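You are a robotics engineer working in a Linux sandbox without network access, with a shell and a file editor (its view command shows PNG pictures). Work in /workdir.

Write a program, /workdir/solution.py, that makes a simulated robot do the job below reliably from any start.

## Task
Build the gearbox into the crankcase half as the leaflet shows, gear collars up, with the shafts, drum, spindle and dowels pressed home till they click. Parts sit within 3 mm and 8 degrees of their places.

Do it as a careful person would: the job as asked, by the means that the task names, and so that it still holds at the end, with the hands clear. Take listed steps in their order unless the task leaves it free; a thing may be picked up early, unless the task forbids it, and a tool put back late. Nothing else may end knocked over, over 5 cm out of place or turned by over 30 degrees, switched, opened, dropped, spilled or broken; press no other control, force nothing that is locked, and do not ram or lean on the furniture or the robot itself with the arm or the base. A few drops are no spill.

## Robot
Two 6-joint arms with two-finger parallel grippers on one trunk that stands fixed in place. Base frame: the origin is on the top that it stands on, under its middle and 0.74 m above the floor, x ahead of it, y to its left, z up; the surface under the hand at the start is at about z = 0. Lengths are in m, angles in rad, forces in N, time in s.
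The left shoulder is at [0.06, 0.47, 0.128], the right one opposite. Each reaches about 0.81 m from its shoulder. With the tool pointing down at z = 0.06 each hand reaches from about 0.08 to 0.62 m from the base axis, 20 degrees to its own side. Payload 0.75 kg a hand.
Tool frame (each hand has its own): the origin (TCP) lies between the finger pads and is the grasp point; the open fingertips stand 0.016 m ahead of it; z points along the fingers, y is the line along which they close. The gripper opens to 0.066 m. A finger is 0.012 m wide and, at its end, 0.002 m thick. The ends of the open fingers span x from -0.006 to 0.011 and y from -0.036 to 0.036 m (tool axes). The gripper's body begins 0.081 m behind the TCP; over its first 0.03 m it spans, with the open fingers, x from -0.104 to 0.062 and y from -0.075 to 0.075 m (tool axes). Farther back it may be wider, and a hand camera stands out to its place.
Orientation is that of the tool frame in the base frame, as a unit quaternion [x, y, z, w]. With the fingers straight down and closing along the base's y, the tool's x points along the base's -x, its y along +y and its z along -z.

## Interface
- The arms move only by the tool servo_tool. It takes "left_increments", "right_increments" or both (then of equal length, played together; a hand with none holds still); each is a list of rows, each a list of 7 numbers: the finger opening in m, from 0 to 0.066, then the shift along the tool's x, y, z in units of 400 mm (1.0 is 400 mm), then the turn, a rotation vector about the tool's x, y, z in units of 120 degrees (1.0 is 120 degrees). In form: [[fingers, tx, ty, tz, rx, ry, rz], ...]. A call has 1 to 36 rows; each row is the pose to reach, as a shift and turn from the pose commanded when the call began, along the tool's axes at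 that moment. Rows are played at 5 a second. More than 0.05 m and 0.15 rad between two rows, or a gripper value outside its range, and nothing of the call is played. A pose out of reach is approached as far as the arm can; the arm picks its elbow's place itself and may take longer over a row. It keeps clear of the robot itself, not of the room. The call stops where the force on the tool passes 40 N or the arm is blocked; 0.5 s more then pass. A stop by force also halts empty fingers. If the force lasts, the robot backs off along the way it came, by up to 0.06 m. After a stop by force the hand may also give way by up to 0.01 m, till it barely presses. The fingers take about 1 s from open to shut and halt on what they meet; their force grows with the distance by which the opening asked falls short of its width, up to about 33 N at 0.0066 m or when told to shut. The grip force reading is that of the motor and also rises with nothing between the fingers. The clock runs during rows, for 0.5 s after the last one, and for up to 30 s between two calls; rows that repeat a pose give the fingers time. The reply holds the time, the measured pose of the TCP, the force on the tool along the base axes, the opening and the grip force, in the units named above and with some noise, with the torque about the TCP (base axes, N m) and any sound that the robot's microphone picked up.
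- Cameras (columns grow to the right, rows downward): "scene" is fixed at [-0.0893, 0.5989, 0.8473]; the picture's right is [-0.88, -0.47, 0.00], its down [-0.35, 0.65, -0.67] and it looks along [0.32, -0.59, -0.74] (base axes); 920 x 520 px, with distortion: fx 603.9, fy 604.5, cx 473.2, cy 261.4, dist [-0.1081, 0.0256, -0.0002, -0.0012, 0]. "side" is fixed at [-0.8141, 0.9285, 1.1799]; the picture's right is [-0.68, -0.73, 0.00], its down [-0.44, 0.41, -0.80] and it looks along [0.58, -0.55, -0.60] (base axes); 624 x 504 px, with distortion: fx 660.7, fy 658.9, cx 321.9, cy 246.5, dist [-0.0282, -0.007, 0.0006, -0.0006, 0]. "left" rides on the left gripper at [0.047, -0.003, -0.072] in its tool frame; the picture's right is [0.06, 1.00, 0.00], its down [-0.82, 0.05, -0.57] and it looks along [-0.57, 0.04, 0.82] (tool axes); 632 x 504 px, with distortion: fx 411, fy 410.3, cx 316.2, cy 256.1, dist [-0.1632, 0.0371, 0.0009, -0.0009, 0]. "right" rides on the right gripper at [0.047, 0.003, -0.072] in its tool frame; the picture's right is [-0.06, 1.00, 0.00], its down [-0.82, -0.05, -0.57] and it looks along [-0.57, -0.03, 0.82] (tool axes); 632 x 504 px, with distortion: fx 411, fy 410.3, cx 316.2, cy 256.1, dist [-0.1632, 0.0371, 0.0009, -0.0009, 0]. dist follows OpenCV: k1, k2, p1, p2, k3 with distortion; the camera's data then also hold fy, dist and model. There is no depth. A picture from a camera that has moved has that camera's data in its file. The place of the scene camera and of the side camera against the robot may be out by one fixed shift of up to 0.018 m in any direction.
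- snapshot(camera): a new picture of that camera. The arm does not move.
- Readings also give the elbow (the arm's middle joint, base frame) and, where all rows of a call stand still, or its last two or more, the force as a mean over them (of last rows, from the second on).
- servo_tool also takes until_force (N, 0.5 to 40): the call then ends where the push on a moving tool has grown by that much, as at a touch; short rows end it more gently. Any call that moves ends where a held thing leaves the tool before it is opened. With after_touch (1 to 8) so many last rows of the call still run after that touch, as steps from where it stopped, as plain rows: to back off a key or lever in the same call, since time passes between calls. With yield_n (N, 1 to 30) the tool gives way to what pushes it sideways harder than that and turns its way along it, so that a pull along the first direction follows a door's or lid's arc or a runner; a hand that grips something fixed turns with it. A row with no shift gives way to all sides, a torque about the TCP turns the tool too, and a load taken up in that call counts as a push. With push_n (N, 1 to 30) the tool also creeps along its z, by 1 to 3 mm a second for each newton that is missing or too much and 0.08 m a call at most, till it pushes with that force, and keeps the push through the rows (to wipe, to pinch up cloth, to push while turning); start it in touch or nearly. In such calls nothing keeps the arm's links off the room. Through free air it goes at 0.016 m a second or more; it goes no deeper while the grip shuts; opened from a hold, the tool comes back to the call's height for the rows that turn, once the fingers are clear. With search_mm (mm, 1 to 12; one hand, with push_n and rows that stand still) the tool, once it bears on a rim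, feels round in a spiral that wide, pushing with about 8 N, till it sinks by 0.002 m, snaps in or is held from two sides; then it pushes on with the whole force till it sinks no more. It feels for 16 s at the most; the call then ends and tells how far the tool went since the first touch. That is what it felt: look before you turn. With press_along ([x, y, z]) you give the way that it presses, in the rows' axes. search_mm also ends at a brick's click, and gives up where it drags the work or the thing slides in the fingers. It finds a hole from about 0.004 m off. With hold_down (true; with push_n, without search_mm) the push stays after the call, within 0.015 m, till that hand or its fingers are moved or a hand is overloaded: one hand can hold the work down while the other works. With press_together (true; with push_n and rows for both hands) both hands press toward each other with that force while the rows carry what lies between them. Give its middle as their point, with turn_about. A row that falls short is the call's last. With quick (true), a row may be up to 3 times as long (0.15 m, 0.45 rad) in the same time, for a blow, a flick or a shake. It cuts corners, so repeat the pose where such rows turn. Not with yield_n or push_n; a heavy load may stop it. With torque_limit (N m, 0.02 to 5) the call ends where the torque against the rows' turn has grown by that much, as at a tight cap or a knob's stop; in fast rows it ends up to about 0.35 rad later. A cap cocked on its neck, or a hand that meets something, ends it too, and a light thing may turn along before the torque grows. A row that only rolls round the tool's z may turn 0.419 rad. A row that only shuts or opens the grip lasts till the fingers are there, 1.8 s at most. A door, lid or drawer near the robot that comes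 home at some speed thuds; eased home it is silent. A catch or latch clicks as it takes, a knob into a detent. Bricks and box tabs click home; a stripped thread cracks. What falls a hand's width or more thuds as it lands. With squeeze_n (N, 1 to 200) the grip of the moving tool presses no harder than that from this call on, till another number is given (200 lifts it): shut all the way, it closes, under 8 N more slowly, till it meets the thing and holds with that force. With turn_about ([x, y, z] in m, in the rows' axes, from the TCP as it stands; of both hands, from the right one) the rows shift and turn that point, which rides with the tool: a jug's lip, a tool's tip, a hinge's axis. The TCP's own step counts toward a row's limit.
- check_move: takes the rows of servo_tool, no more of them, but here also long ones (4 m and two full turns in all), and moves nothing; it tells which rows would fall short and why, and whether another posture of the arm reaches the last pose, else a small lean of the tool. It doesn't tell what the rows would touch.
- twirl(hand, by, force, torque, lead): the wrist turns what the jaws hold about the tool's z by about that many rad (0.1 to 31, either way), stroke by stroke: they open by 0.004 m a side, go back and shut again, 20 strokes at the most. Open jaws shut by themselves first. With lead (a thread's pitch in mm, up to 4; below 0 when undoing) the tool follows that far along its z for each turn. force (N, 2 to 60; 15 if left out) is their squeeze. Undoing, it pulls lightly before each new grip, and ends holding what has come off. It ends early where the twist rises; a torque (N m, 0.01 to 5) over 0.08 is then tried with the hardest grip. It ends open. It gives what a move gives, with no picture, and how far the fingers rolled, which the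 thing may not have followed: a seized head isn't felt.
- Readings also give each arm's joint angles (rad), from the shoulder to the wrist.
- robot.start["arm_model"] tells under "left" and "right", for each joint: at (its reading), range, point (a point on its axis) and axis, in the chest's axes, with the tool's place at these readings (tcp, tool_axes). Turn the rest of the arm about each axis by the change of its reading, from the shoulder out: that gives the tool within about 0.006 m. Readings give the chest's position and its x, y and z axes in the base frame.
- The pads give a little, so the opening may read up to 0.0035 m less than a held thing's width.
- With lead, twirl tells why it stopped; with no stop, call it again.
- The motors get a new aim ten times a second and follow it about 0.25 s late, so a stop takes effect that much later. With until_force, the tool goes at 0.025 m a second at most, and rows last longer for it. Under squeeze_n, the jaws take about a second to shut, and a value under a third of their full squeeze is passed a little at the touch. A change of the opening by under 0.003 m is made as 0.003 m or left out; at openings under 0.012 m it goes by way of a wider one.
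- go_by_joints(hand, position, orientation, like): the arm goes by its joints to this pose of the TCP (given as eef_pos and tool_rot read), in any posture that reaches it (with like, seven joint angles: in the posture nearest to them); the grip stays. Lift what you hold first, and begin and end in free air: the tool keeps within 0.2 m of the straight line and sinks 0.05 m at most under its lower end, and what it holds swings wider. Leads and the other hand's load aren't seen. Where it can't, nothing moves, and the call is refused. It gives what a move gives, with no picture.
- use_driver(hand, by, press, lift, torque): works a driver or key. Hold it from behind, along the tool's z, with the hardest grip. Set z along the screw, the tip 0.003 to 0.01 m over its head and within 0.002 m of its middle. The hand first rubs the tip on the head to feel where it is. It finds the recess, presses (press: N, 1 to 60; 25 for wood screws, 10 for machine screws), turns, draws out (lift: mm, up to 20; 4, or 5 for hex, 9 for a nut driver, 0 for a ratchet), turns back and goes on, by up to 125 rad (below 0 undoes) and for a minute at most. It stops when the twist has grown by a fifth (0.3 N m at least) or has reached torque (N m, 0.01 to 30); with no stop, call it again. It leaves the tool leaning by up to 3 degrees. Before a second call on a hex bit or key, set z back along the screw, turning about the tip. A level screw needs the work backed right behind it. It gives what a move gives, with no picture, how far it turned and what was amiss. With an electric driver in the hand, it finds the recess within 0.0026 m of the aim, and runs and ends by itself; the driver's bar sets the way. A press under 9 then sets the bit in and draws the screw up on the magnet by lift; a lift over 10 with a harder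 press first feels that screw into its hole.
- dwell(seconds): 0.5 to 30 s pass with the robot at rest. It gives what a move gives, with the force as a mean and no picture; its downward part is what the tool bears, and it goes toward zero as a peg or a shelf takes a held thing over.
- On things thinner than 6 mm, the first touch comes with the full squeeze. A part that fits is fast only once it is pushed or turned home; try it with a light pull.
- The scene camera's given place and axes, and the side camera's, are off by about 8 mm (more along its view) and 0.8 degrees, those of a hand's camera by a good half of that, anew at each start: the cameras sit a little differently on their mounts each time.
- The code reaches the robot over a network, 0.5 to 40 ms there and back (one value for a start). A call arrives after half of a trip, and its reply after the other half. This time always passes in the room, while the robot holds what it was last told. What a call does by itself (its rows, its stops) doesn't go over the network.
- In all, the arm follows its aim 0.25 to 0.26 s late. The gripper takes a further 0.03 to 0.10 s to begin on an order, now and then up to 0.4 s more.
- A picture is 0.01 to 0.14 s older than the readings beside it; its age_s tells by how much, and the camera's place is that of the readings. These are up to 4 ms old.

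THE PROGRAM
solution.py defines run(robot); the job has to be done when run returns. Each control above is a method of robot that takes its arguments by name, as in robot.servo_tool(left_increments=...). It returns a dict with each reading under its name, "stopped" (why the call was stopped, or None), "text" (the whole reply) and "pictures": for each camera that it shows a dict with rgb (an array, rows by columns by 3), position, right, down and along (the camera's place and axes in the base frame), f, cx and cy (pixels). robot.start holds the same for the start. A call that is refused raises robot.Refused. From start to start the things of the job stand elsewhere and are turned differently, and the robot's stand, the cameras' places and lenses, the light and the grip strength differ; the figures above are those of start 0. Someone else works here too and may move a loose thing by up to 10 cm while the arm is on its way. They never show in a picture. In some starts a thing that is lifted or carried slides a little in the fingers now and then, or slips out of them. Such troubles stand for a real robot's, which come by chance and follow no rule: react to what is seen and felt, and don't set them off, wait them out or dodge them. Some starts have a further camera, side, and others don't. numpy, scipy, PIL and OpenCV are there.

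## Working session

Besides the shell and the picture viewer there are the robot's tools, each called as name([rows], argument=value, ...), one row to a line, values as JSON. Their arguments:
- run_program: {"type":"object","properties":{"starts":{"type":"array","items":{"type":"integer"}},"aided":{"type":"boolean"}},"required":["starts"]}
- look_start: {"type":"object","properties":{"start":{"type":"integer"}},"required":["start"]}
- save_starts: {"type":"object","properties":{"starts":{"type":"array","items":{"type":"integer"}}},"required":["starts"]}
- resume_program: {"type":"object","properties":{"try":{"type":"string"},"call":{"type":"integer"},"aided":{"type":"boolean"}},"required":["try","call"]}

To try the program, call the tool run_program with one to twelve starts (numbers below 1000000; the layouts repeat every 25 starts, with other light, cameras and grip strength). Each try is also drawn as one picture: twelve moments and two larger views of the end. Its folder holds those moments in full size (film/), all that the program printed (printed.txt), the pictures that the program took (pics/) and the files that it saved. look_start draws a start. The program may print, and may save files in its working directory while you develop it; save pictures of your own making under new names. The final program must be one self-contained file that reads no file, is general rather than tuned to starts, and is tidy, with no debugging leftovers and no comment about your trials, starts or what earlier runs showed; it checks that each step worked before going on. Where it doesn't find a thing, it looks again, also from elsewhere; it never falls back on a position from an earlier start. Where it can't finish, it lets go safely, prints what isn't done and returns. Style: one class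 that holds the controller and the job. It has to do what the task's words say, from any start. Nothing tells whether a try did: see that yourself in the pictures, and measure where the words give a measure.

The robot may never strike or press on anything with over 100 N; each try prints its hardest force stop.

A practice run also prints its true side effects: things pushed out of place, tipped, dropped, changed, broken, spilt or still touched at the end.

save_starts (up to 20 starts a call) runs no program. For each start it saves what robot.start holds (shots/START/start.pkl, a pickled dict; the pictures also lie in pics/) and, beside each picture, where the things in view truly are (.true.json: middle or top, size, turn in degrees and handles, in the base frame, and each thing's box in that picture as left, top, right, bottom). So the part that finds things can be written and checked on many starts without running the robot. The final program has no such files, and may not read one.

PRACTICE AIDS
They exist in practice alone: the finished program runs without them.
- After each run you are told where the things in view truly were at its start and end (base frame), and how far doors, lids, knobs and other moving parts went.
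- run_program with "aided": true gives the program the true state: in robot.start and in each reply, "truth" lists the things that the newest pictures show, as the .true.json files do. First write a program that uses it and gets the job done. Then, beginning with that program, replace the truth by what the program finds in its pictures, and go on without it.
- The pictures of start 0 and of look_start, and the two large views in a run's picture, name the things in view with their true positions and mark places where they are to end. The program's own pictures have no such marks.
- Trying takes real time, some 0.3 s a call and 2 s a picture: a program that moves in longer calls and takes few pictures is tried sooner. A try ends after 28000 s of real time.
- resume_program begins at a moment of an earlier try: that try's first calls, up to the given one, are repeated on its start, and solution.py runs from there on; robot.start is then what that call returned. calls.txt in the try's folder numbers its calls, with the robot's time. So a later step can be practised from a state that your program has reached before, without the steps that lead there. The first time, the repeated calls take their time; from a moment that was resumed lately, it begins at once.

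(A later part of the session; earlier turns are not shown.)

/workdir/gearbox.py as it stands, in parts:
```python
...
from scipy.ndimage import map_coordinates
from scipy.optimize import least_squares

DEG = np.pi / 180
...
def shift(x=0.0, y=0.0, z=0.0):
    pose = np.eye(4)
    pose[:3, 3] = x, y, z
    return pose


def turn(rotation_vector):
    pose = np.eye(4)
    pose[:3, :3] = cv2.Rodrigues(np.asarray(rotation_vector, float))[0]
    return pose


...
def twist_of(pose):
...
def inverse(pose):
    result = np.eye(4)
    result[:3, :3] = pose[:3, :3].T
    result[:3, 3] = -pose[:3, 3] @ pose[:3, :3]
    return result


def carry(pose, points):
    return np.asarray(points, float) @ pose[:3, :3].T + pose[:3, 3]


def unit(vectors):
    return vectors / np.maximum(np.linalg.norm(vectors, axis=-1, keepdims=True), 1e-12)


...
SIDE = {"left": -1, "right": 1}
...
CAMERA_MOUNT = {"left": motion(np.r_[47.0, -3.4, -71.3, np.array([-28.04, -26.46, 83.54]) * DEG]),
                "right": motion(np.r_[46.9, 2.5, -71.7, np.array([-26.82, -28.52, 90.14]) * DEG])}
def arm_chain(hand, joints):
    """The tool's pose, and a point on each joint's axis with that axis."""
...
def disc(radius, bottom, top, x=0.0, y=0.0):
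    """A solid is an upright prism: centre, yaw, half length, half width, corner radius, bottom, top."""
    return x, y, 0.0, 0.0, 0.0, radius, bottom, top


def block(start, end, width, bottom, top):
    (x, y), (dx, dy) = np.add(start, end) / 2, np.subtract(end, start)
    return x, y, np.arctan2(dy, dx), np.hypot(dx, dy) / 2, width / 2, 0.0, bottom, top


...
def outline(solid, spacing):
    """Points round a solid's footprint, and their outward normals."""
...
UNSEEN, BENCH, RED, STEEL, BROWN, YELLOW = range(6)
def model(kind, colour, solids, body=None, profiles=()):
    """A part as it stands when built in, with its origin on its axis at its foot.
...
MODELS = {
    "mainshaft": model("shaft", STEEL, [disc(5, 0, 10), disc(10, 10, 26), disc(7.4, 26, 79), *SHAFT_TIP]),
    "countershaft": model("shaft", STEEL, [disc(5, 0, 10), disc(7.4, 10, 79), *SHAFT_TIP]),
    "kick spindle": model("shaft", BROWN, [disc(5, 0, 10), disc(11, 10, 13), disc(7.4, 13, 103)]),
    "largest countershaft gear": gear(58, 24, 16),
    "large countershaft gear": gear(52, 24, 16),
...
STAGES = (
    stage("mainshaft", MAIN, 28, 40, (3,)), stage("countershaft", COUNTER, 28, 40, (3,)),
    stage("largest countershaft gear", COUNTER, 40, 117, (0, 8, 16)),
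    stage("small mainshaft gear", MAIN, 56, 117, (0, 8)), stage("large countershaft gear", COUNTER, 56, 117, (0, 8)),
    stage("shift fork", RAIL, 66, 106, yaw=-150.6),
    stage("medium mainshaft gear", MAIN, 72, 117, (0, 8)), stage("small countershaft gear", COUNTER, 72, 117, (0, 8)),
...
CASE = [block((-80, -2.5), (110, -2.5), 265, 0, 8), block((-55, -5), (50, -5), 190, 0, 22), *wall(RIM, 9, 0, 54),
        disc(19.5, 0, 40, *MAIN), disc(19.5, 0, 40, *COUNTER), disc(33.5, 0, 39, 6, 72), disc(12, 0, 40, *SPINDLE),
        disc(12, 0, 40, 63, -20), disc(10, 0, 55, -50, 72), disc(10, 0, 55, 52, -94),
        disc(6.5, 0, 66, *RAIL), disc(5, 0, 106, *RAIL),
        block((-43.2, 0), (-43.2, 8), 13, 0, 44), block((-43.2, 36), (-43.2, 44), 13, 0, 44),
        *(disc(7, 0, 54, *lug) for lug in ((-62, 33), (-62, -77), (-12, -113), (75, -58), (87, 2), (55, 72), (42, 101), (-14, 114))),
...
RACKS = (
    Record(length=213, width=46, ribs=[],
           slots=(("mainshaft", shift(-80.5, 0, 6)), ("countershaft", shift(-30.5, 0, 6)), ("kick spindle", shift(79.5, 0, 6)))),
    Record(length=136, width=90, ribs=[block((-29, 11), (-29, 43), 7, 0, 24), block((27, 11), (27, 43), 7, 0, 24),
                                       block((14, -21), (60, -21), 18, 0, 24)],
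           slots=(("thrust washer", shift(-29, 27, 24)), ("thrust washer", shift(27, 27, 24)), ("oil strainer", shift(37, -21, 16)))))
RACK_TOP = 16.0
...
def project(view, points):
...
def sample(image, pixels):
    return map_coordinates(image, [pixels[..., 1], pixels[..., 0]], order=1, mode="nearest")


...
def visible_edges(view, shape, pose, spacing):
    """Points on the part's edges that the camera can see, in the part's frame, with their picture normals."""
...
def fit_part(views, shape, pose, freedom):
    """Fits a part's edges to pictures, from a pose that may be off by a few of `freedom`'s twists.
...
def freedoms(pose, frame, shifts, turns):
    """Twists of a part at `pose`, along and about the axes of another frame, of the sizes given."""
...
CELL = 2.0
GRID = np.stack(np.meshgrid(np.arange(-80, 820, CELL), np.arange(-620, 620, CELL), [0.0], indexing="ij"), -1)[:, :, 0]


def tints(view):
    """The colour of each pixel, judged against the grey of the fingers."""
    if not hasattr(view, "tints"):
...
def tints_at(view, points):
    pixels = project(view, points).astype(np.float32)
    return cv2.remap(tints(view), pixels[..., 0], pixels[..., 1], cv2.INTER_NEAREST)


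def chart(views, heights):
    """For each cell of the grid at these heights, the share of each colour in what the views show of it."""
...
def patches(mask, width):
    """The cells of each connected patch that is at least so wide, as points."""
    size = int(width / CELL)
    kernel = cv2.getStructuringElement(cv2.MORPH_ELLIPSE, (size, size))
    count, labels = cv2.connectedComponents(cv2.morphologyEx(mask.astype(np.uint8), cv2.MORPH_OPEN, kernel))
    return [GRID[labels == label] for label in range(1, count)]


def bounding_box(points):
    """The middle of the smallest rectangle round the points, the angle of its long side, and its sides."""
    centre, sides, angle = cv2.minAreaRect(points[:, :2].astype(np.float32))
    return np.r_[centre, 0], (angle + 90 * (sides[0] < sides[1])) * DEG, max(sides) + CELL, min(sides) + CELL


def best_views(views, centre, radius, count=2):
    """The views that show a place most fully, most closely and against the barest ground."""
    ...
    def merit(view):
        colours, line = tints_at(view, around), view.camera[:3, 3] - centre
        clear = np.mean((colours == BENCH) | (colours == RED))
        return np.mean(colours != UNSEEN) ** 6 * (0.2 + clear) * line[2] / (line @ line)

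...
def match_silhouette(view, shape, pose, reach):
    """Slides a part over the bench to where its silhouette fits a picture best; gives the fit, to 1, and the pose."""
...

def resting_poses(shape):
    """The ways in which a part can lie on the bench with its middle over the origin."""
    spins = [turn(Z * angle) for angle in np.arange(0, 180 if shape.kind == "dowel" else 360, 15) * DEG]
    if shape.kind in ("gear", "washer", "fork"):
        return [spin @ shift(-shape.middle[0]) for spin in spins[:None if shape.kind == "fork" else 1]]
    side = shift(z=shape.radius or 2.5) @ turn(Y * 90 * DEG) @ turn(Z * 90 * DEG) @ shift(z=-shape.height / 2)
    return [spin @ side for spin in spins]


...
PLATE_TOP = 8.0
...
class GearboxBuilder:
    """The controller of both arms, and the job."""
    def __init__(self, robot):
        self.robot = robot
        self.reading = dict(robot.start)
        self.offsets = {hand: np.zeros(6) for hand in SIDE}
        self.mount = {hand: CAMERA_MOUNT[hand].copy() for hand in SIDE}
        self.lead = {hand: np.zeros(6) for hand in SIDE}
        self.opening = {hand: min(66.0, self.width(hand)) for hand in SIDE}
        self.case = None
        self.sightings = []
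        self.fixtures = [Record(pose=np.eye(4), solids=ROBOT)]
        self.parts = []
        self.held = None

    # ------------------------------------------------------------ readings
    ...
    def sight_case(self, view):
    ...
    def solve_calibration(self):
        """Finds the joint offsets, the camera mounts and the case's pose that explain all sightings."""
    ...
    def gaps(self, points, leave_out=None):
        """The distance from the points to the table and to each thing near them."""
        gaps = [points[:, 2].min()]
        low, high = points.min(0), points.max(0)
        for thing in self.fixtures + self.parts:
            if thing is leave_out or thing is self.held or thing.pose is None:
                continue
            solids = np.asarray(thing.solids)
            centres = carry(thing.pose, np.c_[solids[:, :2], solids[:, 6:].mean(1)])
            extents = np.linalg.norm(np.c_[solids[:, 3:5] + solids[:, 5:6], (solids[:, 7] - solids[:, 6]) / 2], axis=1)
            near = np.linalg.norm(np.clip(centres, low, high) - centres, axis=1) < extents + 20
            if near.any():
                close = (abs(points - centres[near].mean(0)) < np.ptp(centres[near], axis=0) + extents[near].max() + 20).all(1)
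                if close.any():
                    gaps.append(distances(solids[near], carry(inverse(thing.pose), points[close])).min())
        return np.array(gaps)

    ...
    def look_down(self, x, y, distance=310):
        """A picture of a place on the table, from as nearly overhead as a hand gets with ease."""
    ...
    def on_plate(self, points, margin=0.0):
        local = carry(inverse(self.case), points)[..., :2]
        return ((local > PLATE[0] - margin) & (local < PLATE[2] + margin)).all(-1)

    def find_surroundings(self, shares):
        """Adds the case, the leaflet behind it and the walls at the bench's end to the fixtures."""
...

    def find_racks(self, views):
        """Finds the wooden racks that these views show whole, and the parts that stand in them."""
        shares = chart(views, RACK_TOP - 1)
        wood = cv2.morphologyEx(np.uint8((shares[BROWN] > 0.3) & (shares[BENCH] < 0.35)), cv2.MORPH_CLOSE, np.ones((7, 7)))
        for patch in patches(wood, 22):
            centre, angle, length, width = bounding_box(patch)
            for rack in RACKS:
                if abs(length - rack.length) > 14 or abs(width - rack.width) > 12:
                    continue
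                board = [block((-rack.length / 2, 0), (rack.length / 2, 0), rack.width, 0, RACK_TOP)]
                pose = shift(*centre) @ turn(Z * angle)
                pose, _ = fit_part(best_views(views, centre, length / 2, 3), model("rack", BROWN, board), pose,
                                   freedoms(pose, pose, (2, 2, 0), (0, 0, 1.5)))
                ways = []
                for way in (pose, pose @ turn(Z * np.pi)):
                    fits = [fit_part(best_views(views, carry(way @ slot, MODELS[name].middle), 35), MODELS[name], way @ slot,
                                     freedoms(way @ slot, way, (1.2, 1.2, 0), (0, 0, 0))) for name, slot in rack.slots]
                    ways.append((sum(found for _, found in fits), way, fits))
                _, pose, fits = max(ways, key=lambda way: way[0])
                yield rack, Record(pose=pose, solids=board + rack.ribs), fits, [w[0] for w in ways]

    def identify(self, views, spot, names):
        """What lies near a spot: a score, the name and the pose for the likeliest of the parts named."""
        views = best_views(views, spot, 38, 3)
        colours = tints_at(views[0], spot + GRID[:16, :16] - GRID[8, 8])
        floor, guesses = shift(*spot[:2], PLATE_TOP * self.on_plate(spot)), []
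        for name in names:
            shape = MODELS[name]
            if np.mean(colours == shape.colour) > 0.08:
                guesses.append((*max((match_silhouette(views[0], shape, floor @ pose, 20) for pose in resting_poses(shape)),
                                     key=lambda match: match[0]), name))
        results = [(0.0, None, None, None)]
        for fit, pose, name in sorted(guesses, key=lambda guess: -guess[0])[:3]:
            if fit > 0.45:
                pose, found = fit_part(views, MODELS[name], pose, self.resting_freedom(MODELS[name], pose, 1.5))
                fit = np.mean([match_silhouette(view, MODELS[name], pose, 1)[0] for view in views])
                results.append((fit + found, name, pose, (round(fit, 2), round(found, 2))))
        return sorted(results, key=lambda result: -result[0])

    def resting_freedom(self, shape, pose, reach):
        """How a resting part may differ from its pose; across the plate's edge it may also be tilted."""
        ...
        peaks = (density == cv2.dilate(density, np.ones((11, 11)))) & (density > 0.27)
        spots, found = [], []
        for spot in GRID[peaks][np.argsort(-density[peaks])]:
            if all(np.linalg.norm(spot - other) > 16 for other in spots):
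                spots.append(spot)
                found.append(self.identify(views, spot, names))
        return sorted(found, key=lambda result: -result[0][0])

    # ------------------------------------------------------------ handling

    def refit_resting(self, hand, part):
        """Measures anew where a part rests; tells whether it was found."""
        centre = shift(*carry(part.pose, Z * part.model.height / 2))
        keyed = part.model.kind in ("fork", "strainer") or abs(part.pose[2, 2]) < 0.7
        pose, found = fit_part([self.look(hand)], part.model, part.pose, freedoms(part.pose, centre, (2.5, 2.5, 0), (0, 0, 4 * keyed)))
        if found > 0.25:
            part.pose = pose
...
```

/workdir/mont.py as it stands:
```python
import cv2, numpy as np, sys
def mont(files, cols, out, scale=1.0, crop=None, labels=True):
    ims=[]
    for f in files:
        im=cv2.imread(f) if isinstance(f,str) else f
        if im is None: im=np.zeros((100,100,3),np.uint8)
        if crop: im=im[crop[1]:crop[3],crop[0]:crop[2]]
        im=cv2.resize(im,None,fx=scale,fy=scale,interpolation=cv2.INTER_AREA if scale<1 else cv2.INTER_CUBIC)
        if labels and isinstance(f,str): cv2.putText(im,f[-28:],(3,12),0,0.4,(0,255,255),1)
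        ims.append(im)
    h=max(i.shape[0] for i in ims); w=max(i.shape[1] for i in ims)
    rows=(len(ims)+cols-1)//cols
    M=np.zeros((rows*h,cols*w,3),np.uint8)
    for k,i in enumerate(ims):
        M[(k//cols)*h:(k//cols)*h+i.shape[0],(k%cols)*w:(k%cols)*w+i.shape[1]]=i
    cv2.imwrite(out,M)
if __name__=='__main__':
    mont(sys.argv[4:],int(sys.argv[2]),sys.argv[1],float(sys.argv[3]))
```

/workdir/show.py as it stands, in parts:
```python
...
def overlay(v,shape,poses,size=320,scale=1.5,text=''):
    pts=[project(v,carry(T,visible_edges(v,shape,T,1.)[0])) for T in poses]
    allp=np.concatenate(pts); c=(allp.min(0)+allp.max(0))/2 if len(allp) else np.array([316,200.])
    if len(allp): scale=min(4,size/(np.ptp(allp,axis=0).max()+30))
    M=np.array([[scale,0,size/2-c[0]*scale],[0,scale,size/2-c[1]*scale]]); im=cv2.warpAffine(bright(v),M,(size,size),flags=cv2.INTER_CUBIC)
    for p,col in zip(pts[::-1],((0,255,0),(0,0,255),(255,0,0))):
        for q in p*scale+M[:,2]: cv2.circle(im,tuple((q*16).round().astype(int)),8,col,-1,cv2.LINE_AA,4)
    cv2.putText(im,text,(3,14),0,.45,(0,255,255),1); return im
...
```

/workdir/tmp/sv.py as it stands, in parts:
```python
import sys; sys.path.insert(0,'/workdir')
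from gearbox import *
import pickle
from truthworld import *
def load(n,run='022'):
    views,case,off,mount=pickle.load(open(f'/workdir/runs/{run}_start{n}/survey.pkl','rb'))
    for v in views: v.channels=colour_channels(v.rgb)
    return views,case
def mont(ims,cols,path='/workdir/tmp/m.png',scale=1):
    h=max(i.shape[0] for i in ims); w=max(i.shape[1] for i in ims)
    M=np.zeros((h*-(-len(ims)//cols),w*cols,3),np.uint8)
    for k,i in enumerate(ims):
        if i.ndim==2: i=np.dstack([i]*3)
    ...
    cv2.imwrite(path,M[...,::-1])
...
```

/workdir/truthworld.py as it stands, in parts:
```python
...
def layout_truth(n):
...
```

View /workdir/tmp/m.png

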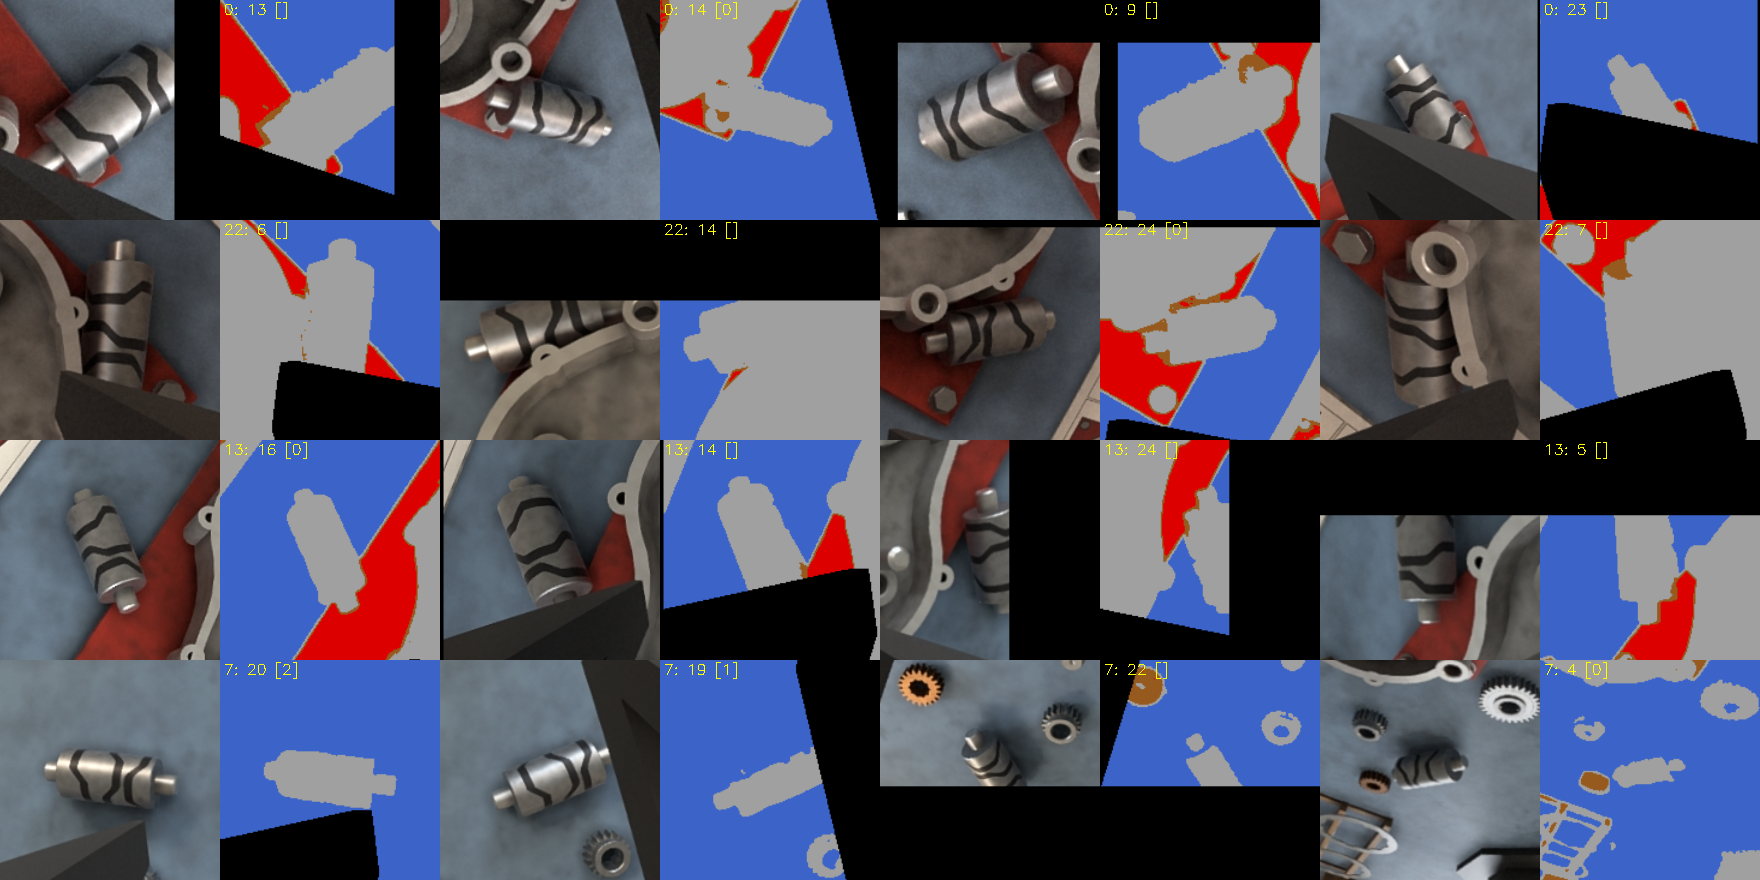

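```bash
cd /workdir && python - <<'E'
s=open('gearbox.py').read()
s=s.replace("from scipy.optimize import least_squares","from scipy.optimize import least_squares, linear_sum_assignment")
s=s.replace('''        return np.mean(colours != UNSEEN) ** 6 * (0.2 + clear) * line[2] / (line @ line)''','''        return np.mean(colours != UNSEEN) ** 5 * (0.2 + clear) * line[2] ** 3 / (line @ line) ** 2''')
s=s.replace('''def bounding_box(points):''','''def widened(mask, margin):
    size = 2 * int(margin / CELL) + 1
    return cv2.dilate(np.uint8(mask), cv2.getStructuringElement(cv2.MORPH_ELLIPSE, (size, size))) > 0


def cells_near(point, radius):
    return np.hypot(GRID[..., 0] - point[0], GRID[..., 1] - point[1]) < radius


def footprint(things):
    """The cells that these things cover low down."""
    mask = np.zeros(GRID.shape[:2], np.uint8)
    for thing in things:
        for solid in thing.solids:
            rim = outline(solid, 8)[0]
            points = carry(thing.pose, np.r_[rim + Z * solid[6], rim + Z * min(solid[7], solid[6] + 110)])
            cv2.fillConvexPoly(mask, cv2.convexHull(((points - GRID[0, 0])[:, 1::-1] / CELL).round().astype(np.int32)), 1)
    return mask > 0


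def bounding_box(points):''')
s=s.replace('''def resting_poses(shape):''','''def drum_by_grooves(views, pose):
    """The drum's pose, turned end for end if its grooves say so: the foot's half has two wide plain bands."""
    heights, evidence = np.arange(15, 65.1, 0.5), 0.0
    plain = 1.0 * ((heights < 19.5) | (abs(heights - 35.5) < 3))
    for view in views:
        eye = carry(inverse(pose), view.camera[:3, 3])
        angles = np.arctan2(eye[1], eye[0]) + np.linspace(-0.9, 0.9, 25)
        points = 15 * np.c_[np.cos(angles), np.sin(angles), 0 * angles][:, None] + heights[:, None] * Z
        evidence += sample(view.channels["light"], project(view, carry(pose, points))).mean(0) @ (plain - plain[::-1])
    return pose if evidence > 0 else pose @ shift(z=80) @ turn(X * np.pi)


def resting_poses(shape):''')
s=s.replace('''180 if shape.kind == "dowel" else 360''','''180 if shape.kind in ("dowel", "drum") else 360''')
s=s.replace('''        self.parts = []
        self.held = None
''','''        self.parts = [Record(name=stage.name, model=MODELS[stage.name], solids=MODELS[stage.name].solids, pose=None, built=False)
                      for stage in STAGES]
        self.racks, self.finds, self.held = {}, [], None
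        self.filled = self.unchecked = np.zeros(GRID.shape[:2], bool)
        self.clutter = []
''')
s=s.replace("for thing in self.fixtures + self.parts:","for thing in (*self.fixtures, *self.racks.values(), *self.clutter, *self.parts):")
a=s.index('    def find_racks'); b=s.index('    # ------------------------------------------------------------ handling')
s=s[:a]+'''    def find_racks(self, views):
        """Finds the wooden racks that these views show whole, and the parts that stand in them."""
        shares = chart(views, RACK_TOP - 1)
        wood = cv2.morphologyEx(np.uint8((shares[BROWN] > 0.3) & (shares[BENCH] < 0.35)), cv2.MORPH_CLOSE, np.ones((7, 7)))
        for patch in patches(wood, 22):
            centre, angle, length, width = bounding_box(patch)
            for index, rack in enumerate(RACKS):
                if abs(length - rack.length) > 14 or abs(width - rack.width) > 12:
                    continue
                board = [block((-rack.length / 2, 0), (rack.length / 2, 0), rack.width, 0, RACK_TOP)]
                pose, ways = shift(*centre) @ turn(Z * angle), []
                pose, _ = fit_part(best_views(views, centre, length / 2, 3), model("rack", BROWN, board), pose,
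                                   freedoms(pose, pose, (2, 2, 0), (0, 0, 1.5)))
                for way in (pose, pose @ turn(Z * np.pi)):
                    fits = [(name, *fit_part(best_views(views, carry(way @ slot, MODELS[name].middle), 35), MODELS[name], way @ slot,
                                             freedoms(way @ slot, way, (1.5, 1.5, 0), (0, 0, 0)))) for name, slot in rack.slots]
                    ways.append((sum(fit[2] for fit in fits), way, fits))
                _, pose, fits = max(ways, key=lambda way: way[0])
                self.racks[index] = Record(pose=pose, solids=board + rack.ribs)
                for name, pose, found in fits:
                    if found > 0.28:
                        self.note({name: (1 + found, pose)})

    def resting_freedom(self, shape, pose, reach):
        """How a resting part may differ from its pose; across the plate's edge it may also be tilted."""
        keyed = shape.kind in ("fork", "strainer") or abs(pose[2, 2]) < 0.7
        points = carry(pose, shape.skin)
        propped = self.on_plate(points, 2).any() and not self.on_plate(points, -12).all()
        return freedoms(pose, shift(*carry(pose, shape.middle)), (reach, reach, 3 * propped), (5 * propped, 5 * propped, 5 * keyed))

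    def identify(self, views, spot, names):
        """What may lie near a spot: for the likeliest of the parts named, a score and a pose."""
        views = best_views(views, spot, 36, 3)
        colours = tints_at(views[0], spot + GRID[:16, :16] - GRID[8, 8])
        floor, guesses, readings = shift(*spot[:2], PLATE_TOP * self.on_plate(spot, 10)), [], {}
        for name in names:
            shape = MODELS[name]
            if np.mean(colours == shape.colour) > 0.08:
                guesses.append((*max((match_silhouette(views[0], shape, floor @ pose, 20) for pose in resting_poses(shape)),
                                     key=lambda match: match[0]), name))
        for fit, pose, name in sorted(guesses, key=lambda guess: -guess[0])[:3]:
            shape = MODELS[name]
            if fit > 0.38:
                open_views = [view for view in views if match_silhouette(view, shape, pose, 8)[0] > 0.75 * fit] or views
                pose, found = fit_part(open_views, shape, pose, self.resting_freedom(shape, pose, 1.5))
                fit = np.mean([match_silhouette(view, shape, pose, 1)[0] for view in open_views])
                if fit + found > 0.85 and found > 0.25:
                    readings[name] = fit + found, drum_by_grooves(open_views, pose) if shape.kind == "drum" else pose
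        return readings

    def note(self, readings):
        """Keeps what may lie at a place, unless something surer is noted there."""
        name, (score, pose) = max(readings.items(), key=lambda item: item[1][0])
        find = Record(readings=readings, score=score, centre=carry(pose, MODELS[name].middle), reach=min(np.ptp(MODELS[name].skin, axis=0)[:2].max(), 30))
        rivals = [other for other in self.finds if np.linalg.norm(other.centre - find.centre) < (other.reach + find.reach) / 2.3]
        if all(other.score < score for other in rivals):
            self.finds = [other for other in self.finds if not any(other is rival for rival in rivals)] + [find]

    def share_out(self):
        """Gives each part that isn't built in the find that suits it best, or none."""
        parts = [part for part in self.parts if not part.built and part is not self.held]
        scores = np.array([[find.readings.get(part.name, (0,))[0] for find in self.finds] + [0.01] * len(parts) for part in parts])
        for part, column in zip(parts, linear_sum_assignment(scores, maximize=True)[1] if parts else ()):
            part.find = self.finds[column] if column < len(self.finds) else None
            part.pose = part.find.readings[part.name][1] if part.find else None
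        known = [*self.fixtures, *self.racks.values(), *(part for part in self.parts if part.pose is not None)]
        strange = cv2.blur(np.float32(self.filled & ~widened(footprint(known), 22)), (8, 8))[::8, ::8] > 0.4
        self.clutter = [Record(pose=np.eye(4), solids=[disc(11, 0, 40, x, y) for x, y, _ in GRID[::8, ::8][strange]])] * bool(strange.any())

    def take_stock(self, views, shares):
        """Notes the racks and the loose parts that these views show; gives the spots where something lies."""
        clear = ~widened(~shares[BENCH:].any(0), 14)
        bare = shares[BENCH] + shares[RED] * self.on_plate(GRID, 3)
        self.filled, self.unchecked = self.filled & (bare < 0.5), self.unchecked & ~clear
        self.finds = [find for find in self.finds if find.centre[2] > 28 or bare[cells_near(find.centre, 12)].mean() < 0.9]
        self.find_racks(views)
        self.share_out()
        fixed = widened(footprint([*self.fixtures[:1], Record(pose=self.case, solids=CASE[1:]), *self.fixtures[2:], *self.racks.values()]), 5)
        density = cv2.GaussianBlur(np.float32((1 - bare) * (shares[BENCH:].any(0) & ~fixed)), (0, 0), 3)
        peaks = (density == cv2.dilate(density, np.ones((11, 11)))) & (density > 0.27) & clear & WORK_AREA
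        names = {part.name for part in self.parts if not part.built and (part.pose is None or part.pose[2, 2] < 0.7 or part.pose[2, 3] < 3)}
        spots = []
        for spot in GRID[peaks][np.argsort(-density[peaks])]:
            if all(np.linalg.norm(spot - other) > 16 for other in spots):
                spots.append(spot)
                readings = self.identify(views, spot, sorted(names))
                if readings:
                    self.note(readings)
        self.share_out()
        return spots

    def survey(self, views):
        """Maps the bench from the views given and from a round of views from above."""
        self.fixtures.append(Record(pose=np.eye(4), solids=[block((100, 0), (700, 0), 900, 0, 115)]))
        self.fixtures.append(Record(pose=self.case @ shift(170, 0) @ turn(Y * 25 * DEG), solids=[block((0, 0), (250, 0), 500, 0, 320)]))
        views = views + [view for view in (self.look_down(*place) for place in SURVEY) if view]
        del self.fixtures[1:]
        self.map_bench(views)

    def map_bench(self, views):
        shares = chart(views, 3.5 + PLATE_TOP * self.on_plate(GRID))
        self.find_surroundings(shares)
        self.filled, self.unchecked = shares[BENCH:].any(0) & (shares[BENCH] < 0.35) & WORK_AREA, WORK_AREA
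        for spot in self.take_stock(views, shares):
            if all(np.linalg.norm((find.centre - spot)[:2]) > 30 for find in self.finds):
                self.unchecked = self.unchecked | cells_near(spot, 25)

    def search(self, missing, near):
        """Looks over the unchecked places, those near a point first, and then anew over the whole bench."""
        for distance in (250, 290, 220):
            while missing():
                self.unchecked = self.unchecked & ~footprint(self.fixtures[:1] + self.fixtures[2:])
                interest = cv2.GaussianBlur(np.float32(self.unchecked), (0, 0), 14)
                interest *= self.unchecked / (1 + (np.linalg.norm(GRID - near, axis=-1) / 200) ** 2)
                if interest.max() < 0.004:
                    break
                place = GRID[np.unravel_index(interest.argmax(), interest.shape)]
                self.unchecked = self.unchecked & ~cells_near(place, 35)
                view = self.look_down(*place[:2], distance)
                if view:
                    self.take_stock([view], chart([view], 3.5 + PLATE_TOP * self.on_plate(GRID)))
            if not missing():
                return True
            self.unchecked = WORK_AREA
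        return False

'''+s[b:]
s=s.replace('''[0.0], indexing="ij"), -1)[:, :, 0]
''','''[0.0], indexing="ij"), -1)[:, :, 0]
WORK_AREA = (abs(GRID[..., 0] - 370) < 370) & (abs(GRID[..., 1]) < 540)
SURVEY = ((520, 0), (330, 160), (130, 110), (150, 320), (350, 350), (480, 190), (600, 340),
          (130, -90), (320, -190), (160, -290), (350, -390), (480, -210), (600, -350))
''')
open('gearbox.py','w').write(s)
E
cat > tmp/det.py <<'E'
from sv import *
import time
from show import overlay
np.set_printoptions(precision=1,suppress=True,linewidth=170)
class Rb: start={'left_width':.066,'right_width':.066}
ims=[]
for n in map(int,sys.argv[1:]):
    views,case=load(n); t=time.time(); b=GearboxBuilder(Rb); b.case=case
    truth=layout_truth(n)
    def err(name,pose):
        c=carry(pose,MODELS[name].middle); ts=[t for t in truth if t['name']==name]
        if not ts: return None
        t=min(ts,key=lambda t:np.linalg.norm(1000*np.array(t['centre'])-c)); return c-1000*np.array(t['centre'])
    b.map_bench(views)
    E=[err(p.name,p.pose) for p in b.parts if p.pose is not None]; m=np.median([e for e in E if e is not None],axis=0)
    print(n,'t %.1f'%(time.time()-t),'offset',m,'finds',len(b.finds),'clutter',len(b.clutter[0].solids) if b.clutter else 0,'unchecked',b.unchecked.sum())
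    for p in b.parts:
        if p.pose is None: print('   missing',p.name); continue
        e=err(p.name,p.pose); sc=sorted([r[0] for r in p.find.readings.values()])[::-1]
        if (e is not None and np.linalg.norm(e-m)>4) or sc[0]<1.05 or (len(sc)>1 and sc[0]-sc[1]<.15) or p.find.readings[p.name][0]<sc[0]: print('  ',p.name,None if e is None else e-m,{k:round(r[0],2) for k,r in p.find.readings.items()})
        if p.model.kind in('drum','dowel'):
            v=best_views(views,carry(p.pose,p.model.middle),40)[0]; im=overlay(v,p.model,[p.pose],size=260,text='%d %.2f'%(n,sc[0]))[...,::-1].copy()
            pts=project(v,carry(p.pose,visible_edges(v,p.model,p.pose,1.)[0])); c=(pts.min(0)+pts.max(0))/2; k=min(4,260/(np.ptp(pts,axis=0).max()+30))
            cv2.circle(im,tuple(((project(v,p.pose[:3,3])-c)*k+130).astype(int)),5,(255,0,0),-1); ims.append(im)
    for f in b.finds:
        if not any(p.find is f for p in b.parts): print('   extra',f.centre,{k:round(r[0],2) for k,r in f.readings.items()})
mont(ims,6)
E
cd tmp && python det.py 0 6 7 13 15 22 | sed 's/array//g; s/np.float64//g'
```

```text
0 t 6.9 offset [-7.5 -1.1 -0. ] finds 18 clutter 90 unchecked 30918
   small countershaft gear [-0.2 -0.6  0. ] {'large mainshaft gear': (1.36), 'small countershaft gear': (1.38)}
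   smallest countershaft gear [-0.8  1.1 -1. ] {'medium mainshaft gear': (1.18), 'smallest countershaft gear': (1.12)}
   missing shift drum
6 t 7.3 offset [-0.1  4.1  0. ] finds 19 clutter 71 unchecked 35918
   mainshaft [-5.1  0.2 -1. ] {'mainshaft': (1.53)}
   medium mainshaft gear [-2.6  0.9  0. ] {'medium mainshaft gear': (1.04), 'smallest countershaft gear': (0.85)}
   large mainshaft gear [-5.7 -1.  -1. ] {'large mainshaft gear': (1.35), 'small countershaft gear': (1.02)}
   shift drum [-1.2  2.8  4.1] {'shift drum': (1.17)}
   kick pinion [-5.2 -2.   0. ] {'medium mainshaft gear': (0.87), 'kick pinion': (1.08)}
7 t 7.4 offset [ 2.5 -1.7  0. ] finds 19 clutter 72 unchecked 35619
   small countershaft gear [-0.3  0.4  0. ] {'large mainshaft gear': (1.17), 'small countershaft gear': (1.25)}
   smallest countershaft gear [-1.5 -0.1 -1. ] {'medium mainshaft gear': (1.21), 'smallest countershaft gear': (1.24)}
   missing shift drum
   extra [293.6 237.9   5. ] {'case dowel': (0.88)}
13 t 7.3 offset [3.  0.9 0. ] finds 19 clutter 124 unchecked 30295
   large countershaft gear [-0.2 -0.8  0. ] {'small countershaft gear': (1.22), 'large countershaft gear': (1.29), 'large mainshaft gear': (0.94)}
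   small countershaft gear [-0.1  0.4  0. ] {'large mainshaft gear': (1.22), 'small countershaft gear': (1.26)}
   smallest countershaft gear [ 0.2  0.8 -1. ] {'medium mainshaft gear': (1.13), 'smallest countershaft gear': (1.19)}
   shift drum [-0.5 -1.4 -4.7] {'shift drum': (1.53)}
15 t 6.6 offset [-3.7  2.3  0. ] finds 20 clutter 62 unchecked 37522
   countershaft [-5.  -3.9 -1. ] {'countershaft': (1.51)}
   largest countershaft gear [ 3.  -6.9  0. ] {'largest countershaft gear': (1.39), 'large countershaft gear': (0.87)}
   small mainshaft gear [-2.2  3.   0. ] {'small mainshaft gear': (0.94)}
   large countershaft gear [ 5.6 -0.4  0. ] {'large countershaft gear': (1.23), 'small countershaft gear': (1.11), 'largest countershaft gear': (0.89)}
   medium mainshaft gear [-3.9 -6.1  0. ] {'small mainshaft gear': (1.05), 'medium mainshaft gear': (1.11)}
   small countershaft gear [ 7.2 -3.2  0. ] {'large mainshaft gear': (1.19), 'small countershaft gear': (1.34)}
   smallest countershaft gear [ 1.8 -1.8 -1. ] {'medium mainshaft gear': (1.16), 'smallest countershaft gear': (1.25)}
   thrust washer [3.6 2.3 0. ] {'thrust washer': (1.76)}
   kick pinion [-2.3  1.3 -0. ] {'kick pinion': (1.05)}
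   case dowel None {'case dowel': (1.01)}
   extra [535.9  25.2   5. ] {'case dowel': (1.01)}
22 t 5.1 offset [ 7.4 -1.1  0. ] finds 19 clutter 75 unchecked 27654
   medium mainshaft gear [ 0.6 -2.   0. ] {'medium mainshaft gear': (1.04), 'small mainshaft gear': (0.96)}
   small countershaft gear [-2.2 -0.1  0. ] {'large mainshaft gear': (1.06), 'small countershaft gear': (1.2)}
   large mainshaft gear [-2.6 -2.6 -1. ] {'large mainshaft gear': (1.04), 'smallest countershaft gear': (0.99)}
   smallest countershaft gear [ 1.8 -1.1 -1. ] {'medium mainshaft gear': (1.15), 'smallest countershaft gear': (1.15), 'small mainshaft gear': (1.03)}
   kick pinion [-0.2  2.6  0. ] {'kick pinion': (1.0)}
```

View /workdir/tmp/m.png

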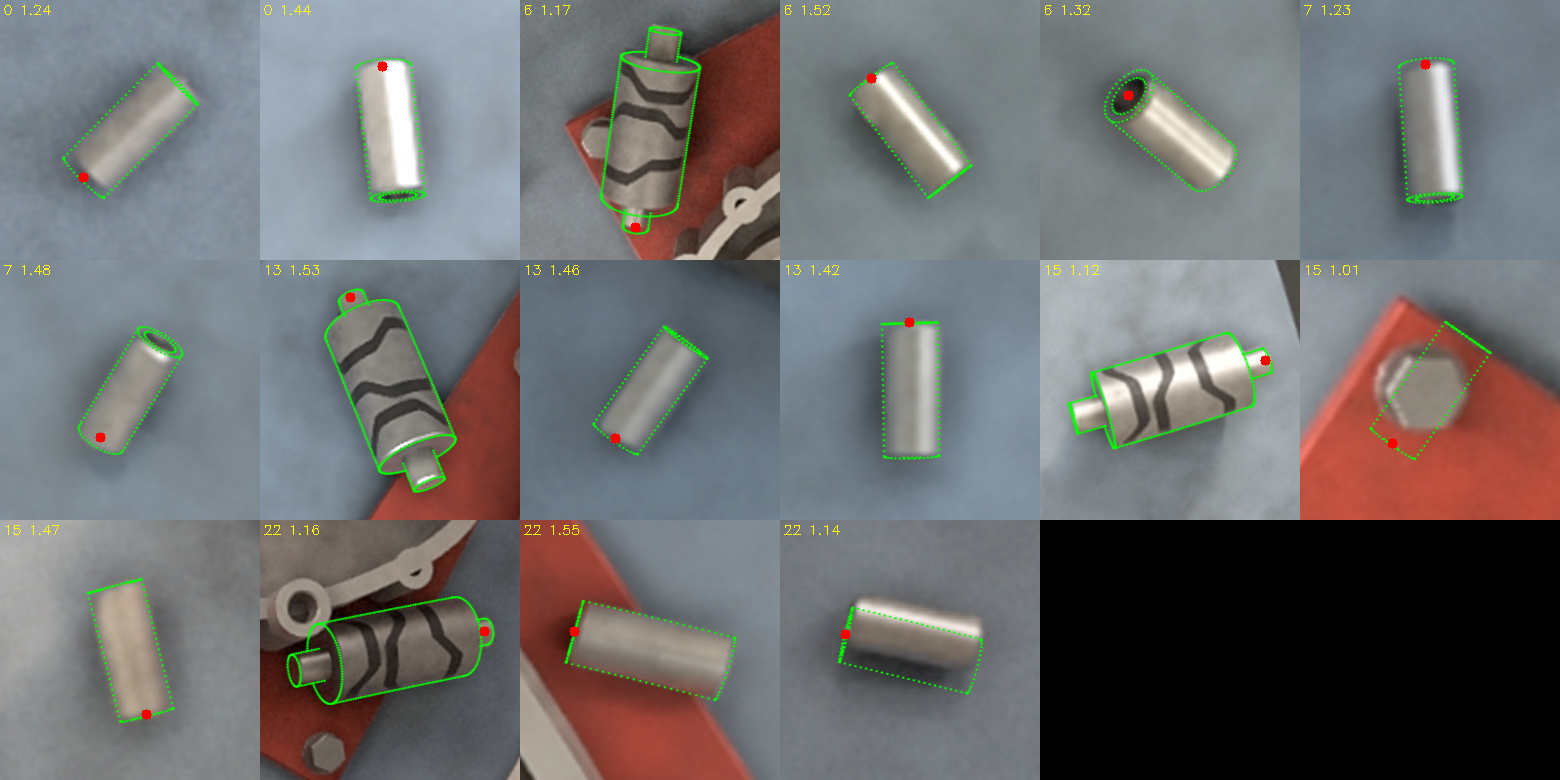

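```bash
cd /workdir && cat > tmp/det4.py <<'E'
from sv import *
np.set_printoptions(precision=2,suppress=True,linewidth=170)
class Rb: start={'left_width':.066,'right_width':.066}
def profile(v,c,rs):
    a=np.linspace(0,2*np.pi,360,endpoint=False); P=c+np.stack([rs[:,None]*np.cos(a),rs[:,None]*np.sin(a),10+0*rs[:,None]*a],-1)
    far=((P-c)@unit((c-v.camera[:3,3])*[1,1,0])/rs[:,None])[0]>-0.2
    L=sample(v.channels['light'],project(v,P))
    t=tints_at(v,P); return (t>RED)[:,far].mean(1), np.abs(np.diff(L,axis=1))[:,far[1:]].mean(1)
for n in (0,6,7,13,15,22):
    views,case=load(n); b=GearboxBuilder(Rb); b.case=case; b.map_bench(views); truth=layout_truth(n)
    A,B=[],[];out=[]
    for p in b.parts:
        ts=[t for t in truth if t['name']==p.name]
        if p.pose is None or not ts or p.model.kind=='drum': continue
        c=carry(p.pose,p.model.middle); t=min(ts,key=lambda t:np.linalg.norm(1000*np.array(t['centre'])-c)); A.append(c[:2]); B.append(1000*np.array(t['centre'][:2]))
        if p.model.kind=='gear':
            rs=np.arange(9,36,.25); o=[]
            for v in best_views(views,p.pose[:3,3],36,2):
                s,g=profile(v,p.pose[:3,3],rs); o.append('%.1f/%.1f'%(rs[0]+s.sum()*.25-p.model.radius,rs[np.convolve(g,np.ones(9),'same').argmax()]-p.model.radius))
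            out.append('%d:'%(2*p.model.radius)+' '.join(o))
    A,B=np.array(A),np.array(B); M,_=cv2.estimateAffinePartial2D(B,A,method=cv2.LMEDS); r=A-(B@M[:,:2].T+M[:,2])
    print(n,'scale %.4f rot %.2f'%(np.hypot(*M[0,:2]),np.arctan2(M[1,0],M[0,0])/DEG),M[:,2],'rms',r.std(0),'max',abs(r).max()); print('   ',' | '.join(out))
    if n in(0,7):
        t=[t for t in truth if t['name']=='shift drum'][0]; c=np.r_[M@np.r_[1000*np.array(t['centre'][:2]),1],0]; m=MODELS['shift drum']
        vs=best_views(views,c,36,3)
        for v in vs:
            s,P=max((match_silhouette(v,m,shift(*c[:2],8*b.on_plate(c,10))@q,20) for q in resting_poses(m)),key=lambda x:x[0]); P2,f=fit_part([v],m,P,b.resting_freedom(m,P,1.5)); print('    drum',s,f,match_silhouette(v,m,P2,1)[0],carry(P2,m.middle)-c)
E
cd tmp && python det4.py | sed 's/array//g; s/np.float64//g'
```

```text
0 scale 0.9991 rot -0.04 [-7.27 -0.77] rms [0.62 0.98] max 2.3108431038598383
    58:-0.4/0.0 | 26:1.7/1.2 1.8/1.0 | 52:-0.3/0.2 | 32:1.1/0.5 | 46:-0.0/0.2 -0.8/-0.5 | 42:1.0/0.0 | 37:1.0/0.8 -0.9/-1.5 | 29:2.5/0.2 2.7/0.8
    drum 0.41477322578430176 0.5001860061614375 0.4719219207763672 [-4.03  4.3  11.39]
6 scale 0.9988 rot 0.45 [-0.88  1.28] rms [1.19 0.86] max 2.217404967381924
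    58:-0.6/-0.2 -0.2/0.0 | 26:1.7/1.8 2.0/-2.8 | 52:-0.6/0.2 | 32:0.9/0.2 1.2/3.2 | 46:-0.3/0.5 0.9/0.8 | 42:1.0/0.0 | 37:-0.2/0.2 | 29:2.7/0.5
7 scale 0.9992 rot -0.15 [ 2.92 -0.73] rms [0.48 0.58] max 1.2557809351161495
    58:0.1/0.2 | 26:1.3/1.0 | 52:-0.7/0.0 0.1/0.5 | 32:2.0/0.5 2.5/0.8 | 46:0.4/0.2 -0.9/0.0 | 42:1.6/0.2 1.8/0.2 | 37:-0.1/0.0 -0.2/0.2 | 29:2.5/0.2
    drum 0.3797184228897095 0.28651720921869417 0.4016122817993164 [-4.8 -9.5 15. ]
13 scale 0.9992 rot -0.01 [3.47 0.81] rms [0.5  0.69] max 1.293826004041307
    58:-0.6/0.2 -0.7/-0.2 | 26:2.0/1.0 1.9/1.0 | 52:0.7/0.8 1.0/1.2 | 32:1.3/0.5 | 46:-0.2/0.2 -0.1/0.2 | 42:1.1/0.0 1.2/0.0 | 37:-0.6/0.0 -0.9/-0.2 | 29:2.7/0.2 2.1/0.0
15 scale 1.0019 rot 1.23 [-6.76 -6.4 ] rms [3.23 2.47] max 7.664135958117697
    58:-0.1/0.2 | 26:2.6/0.8 2.1/0.8 | 52:0.2/0.0 -1.2/-1.0 | 32:0.9/-6.0 1.4/0.5 | 46:0.1/0.2 | 42:1.0/0.2 | 37:-0.1/0.2 0.3/0.0 | 29:3.3/0.8
22 scale 1.0000 rot 0.12 [ 7.22 -1.69] rms [1.45 1.82] max 3.4904162261600504
    58:-0.0/0.2 | 26:1.8/1.0 | 52:0.1/0.0 | 32:1.3/0.8 0.0/2.0 | 46:-1.4/0.2 | 42:-1.2/2.0 | 37:0.7/1.0 -0.9/-0.5 | 29:4.6/0.2
```

```bash
cd /workdir && head -3 runs/022_start*/log.txt | cut -c1-200; cat > tmp/cal.py <<'E'
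from sv import *
np.set_printoptions(precision=1,suppress=True,linewidth=170)
class Rb: start={'left_width':.066,'right_width':.066}
for n in (15,22,7):
    views,case=load(n); b=GearboxBuilder(Rb)
    for v in views[:16]:
        v.camera=arm_chain(v.hand,v.joints)[0]@CAMERA_MOUNT[v.hand]; b.sight_case(v)
    fit=b.solve_calibration(); print(n,'rms %.2f'%np.sqrt(np.mean(fit.fun**2)),b.case[:3,3],np.arctan2(b.case[1,0],b.case[0,0])/DEG)
    for h in SIDE: print('  ',h,b.offsets[h]*1000,twist_of(inverse(CAMERA_MOUNT[h])@b.mount[h])*[1,1,1,1e3,1e3,1e3])
    print('  ',np.array([np.linalg.norm(r) for r in fit.fun[:6*len(b.sightings)].reshape(-1,6)]))
    print('  sd',np.sqrt(np.diag(np.linalg.inv(fit.jac.T@fit.jac)))*np.r_[[30]*6,[4]*3,[5]*3,[30]*6,[4]*3,[5]*3,100,100,.3,300])
E
cd tmp; python cal.py
```

```text
==> runs/022_start0/log.txt <==
[34 37s] [317.1 -50.6  -0. ] 15 rms 1.0835149480501494
[37 41s] 520 0 left (120, -32) [493.9  53.6 304.5]
[39 43s] 330 160 left (60, -20) [331.7 151.8 310.1]

==> runs/022_start13/log.txt <==
[34 38s] [378.6 -99.2  -0.3] 15 rms 1.0206382986816374
[37 42s] 520 0 left (120, -32) [498.   55.7 304.9]
[39 44s] 330 160 left (60, -20) [335.6 152.1 309.1]

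==> runs/022_start15/log.txt <==
[34 37s] [368.7   1.6  -0.1] 16 rms 1.1922084429237325
[36 40s] 520 0 left (150, -32) [470.5  33.9 305.5]
[38 42s] 330 160 left (180, -20) [335.6 163.9 310. ]

==> runs/022_start22/log.txt <==
[34 35s] [334.8  -0.7  -0.1] 16 rms 1.2355191474100302
[36 38s] 520 0 left (150, -32) [469.1  33.9 303. ]
[38 40s] 330 160 left (180, -20) [334.1 165.1 311.7]

==> runs/022_start6/log.txt <==
[34 37s] [325.6   4.2  -0.1] 16 rms 1.347905242700453
[36 41s] 520 0 left (150, -32) [469.7  35.1 305. ]
[38 42s] 330 160 left (180, -20) [334.7 165.6 310.9]

==> runs/022_start7/log.txt <==
[34 36s] [377.4  -1.8  -0.1] 16 rms 0.7019554974849032
[36 39s] 520 0 left (150, -32) [471.5  33.4 305.2]
[38 41s] 330 160 left (180, -20) [338.6 165.3 309.5]
15 rms 1.19 [368.7   1.6  -0.1] 1.3762590281221418
   left [  0.2  -0.8  -1.1 -14.4  38.4  -5.9] [-1.  -0.   0.6 -0.9 -2.8 -1.6]
   right [  53.7    3.6    1.9 -105.7  -26.8  -46. ] [-0.4 -0.9 -6.3  5.   8.8  3.7]
   [2.7 2.  1.3 1.7 1.5 3.  4.5 1.6 3.7 2.5 2.4 5.4 2.2 4.  3.5 3.3]
  sd [0.8 1.7 1.9 0.9 1.4 5.5 0.3 0.3 0.4 0.9 3.  4.2 0.7 1.4 1.7 0.7 1.5 6.2 0.4 0.3 0.3 0.9 3.5 4.9 0.4 0.2 0.3 1.6]
22 rms 1.24 [334.8  -0.7  -0.1] 0.20836221559546267
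   left [-30.7  -4.5  -2.4  64.2 -19.8  12.1] [ 0.5 -1.9  3.9 11.6 -0.2 -0.6]
   right [-27.8  -1.5  -1.5  60.  -21.4 -42.5] [ 1.1  0.9  0.3  7.5 -2.9 -3.4]
   [3.8 0.7 2.5 6.6 2.6 2.3 3.5 2.5 4.5 2.  3.2 3.7 1.  1.7 3.2 2.8]
  sd [0.9 1.7 1.8 0.8 1.4 5.4 0.3 0.3 0.4 0.9 2.9 4.1 0.9 1.7 1.9 0.8 1.5 5.8 0.3 0.3 0.4 0.8 3.1 4.4 0.5 0.3 0.3 1.8]
7 rms 0.70 [377.4  -1.8  -0.1] -0.08563241834772757
   left [ -5.1   1.1  -2.4  24.6 -14.5 -51.2] [-0.8 -1.4 -3.6  1.3 -3.  -0.6]
   right [ 16.4   3.2  -5.3 -52.2   0.6 -76.1] [ 3.8 -2.1  0.3 -0.4  0.9 -1.3]
   [2.4 1.8 1.9 1.9 1.9 1.5 2.1 1.3 0.8 1.5 1.3 1.5 1.9 1.1 2.  0.8]
  sd [0.6 1.6 1.6 0.7 1.2 5.3 0.3 0.3 0.4 0.9 3.  4.2 0.6 1.3 1.5 0.6 1.3 5.2 0.3 0.3 0.3 0.8 2.9 4.1 0.3 0.2 0.3 1.3]
```

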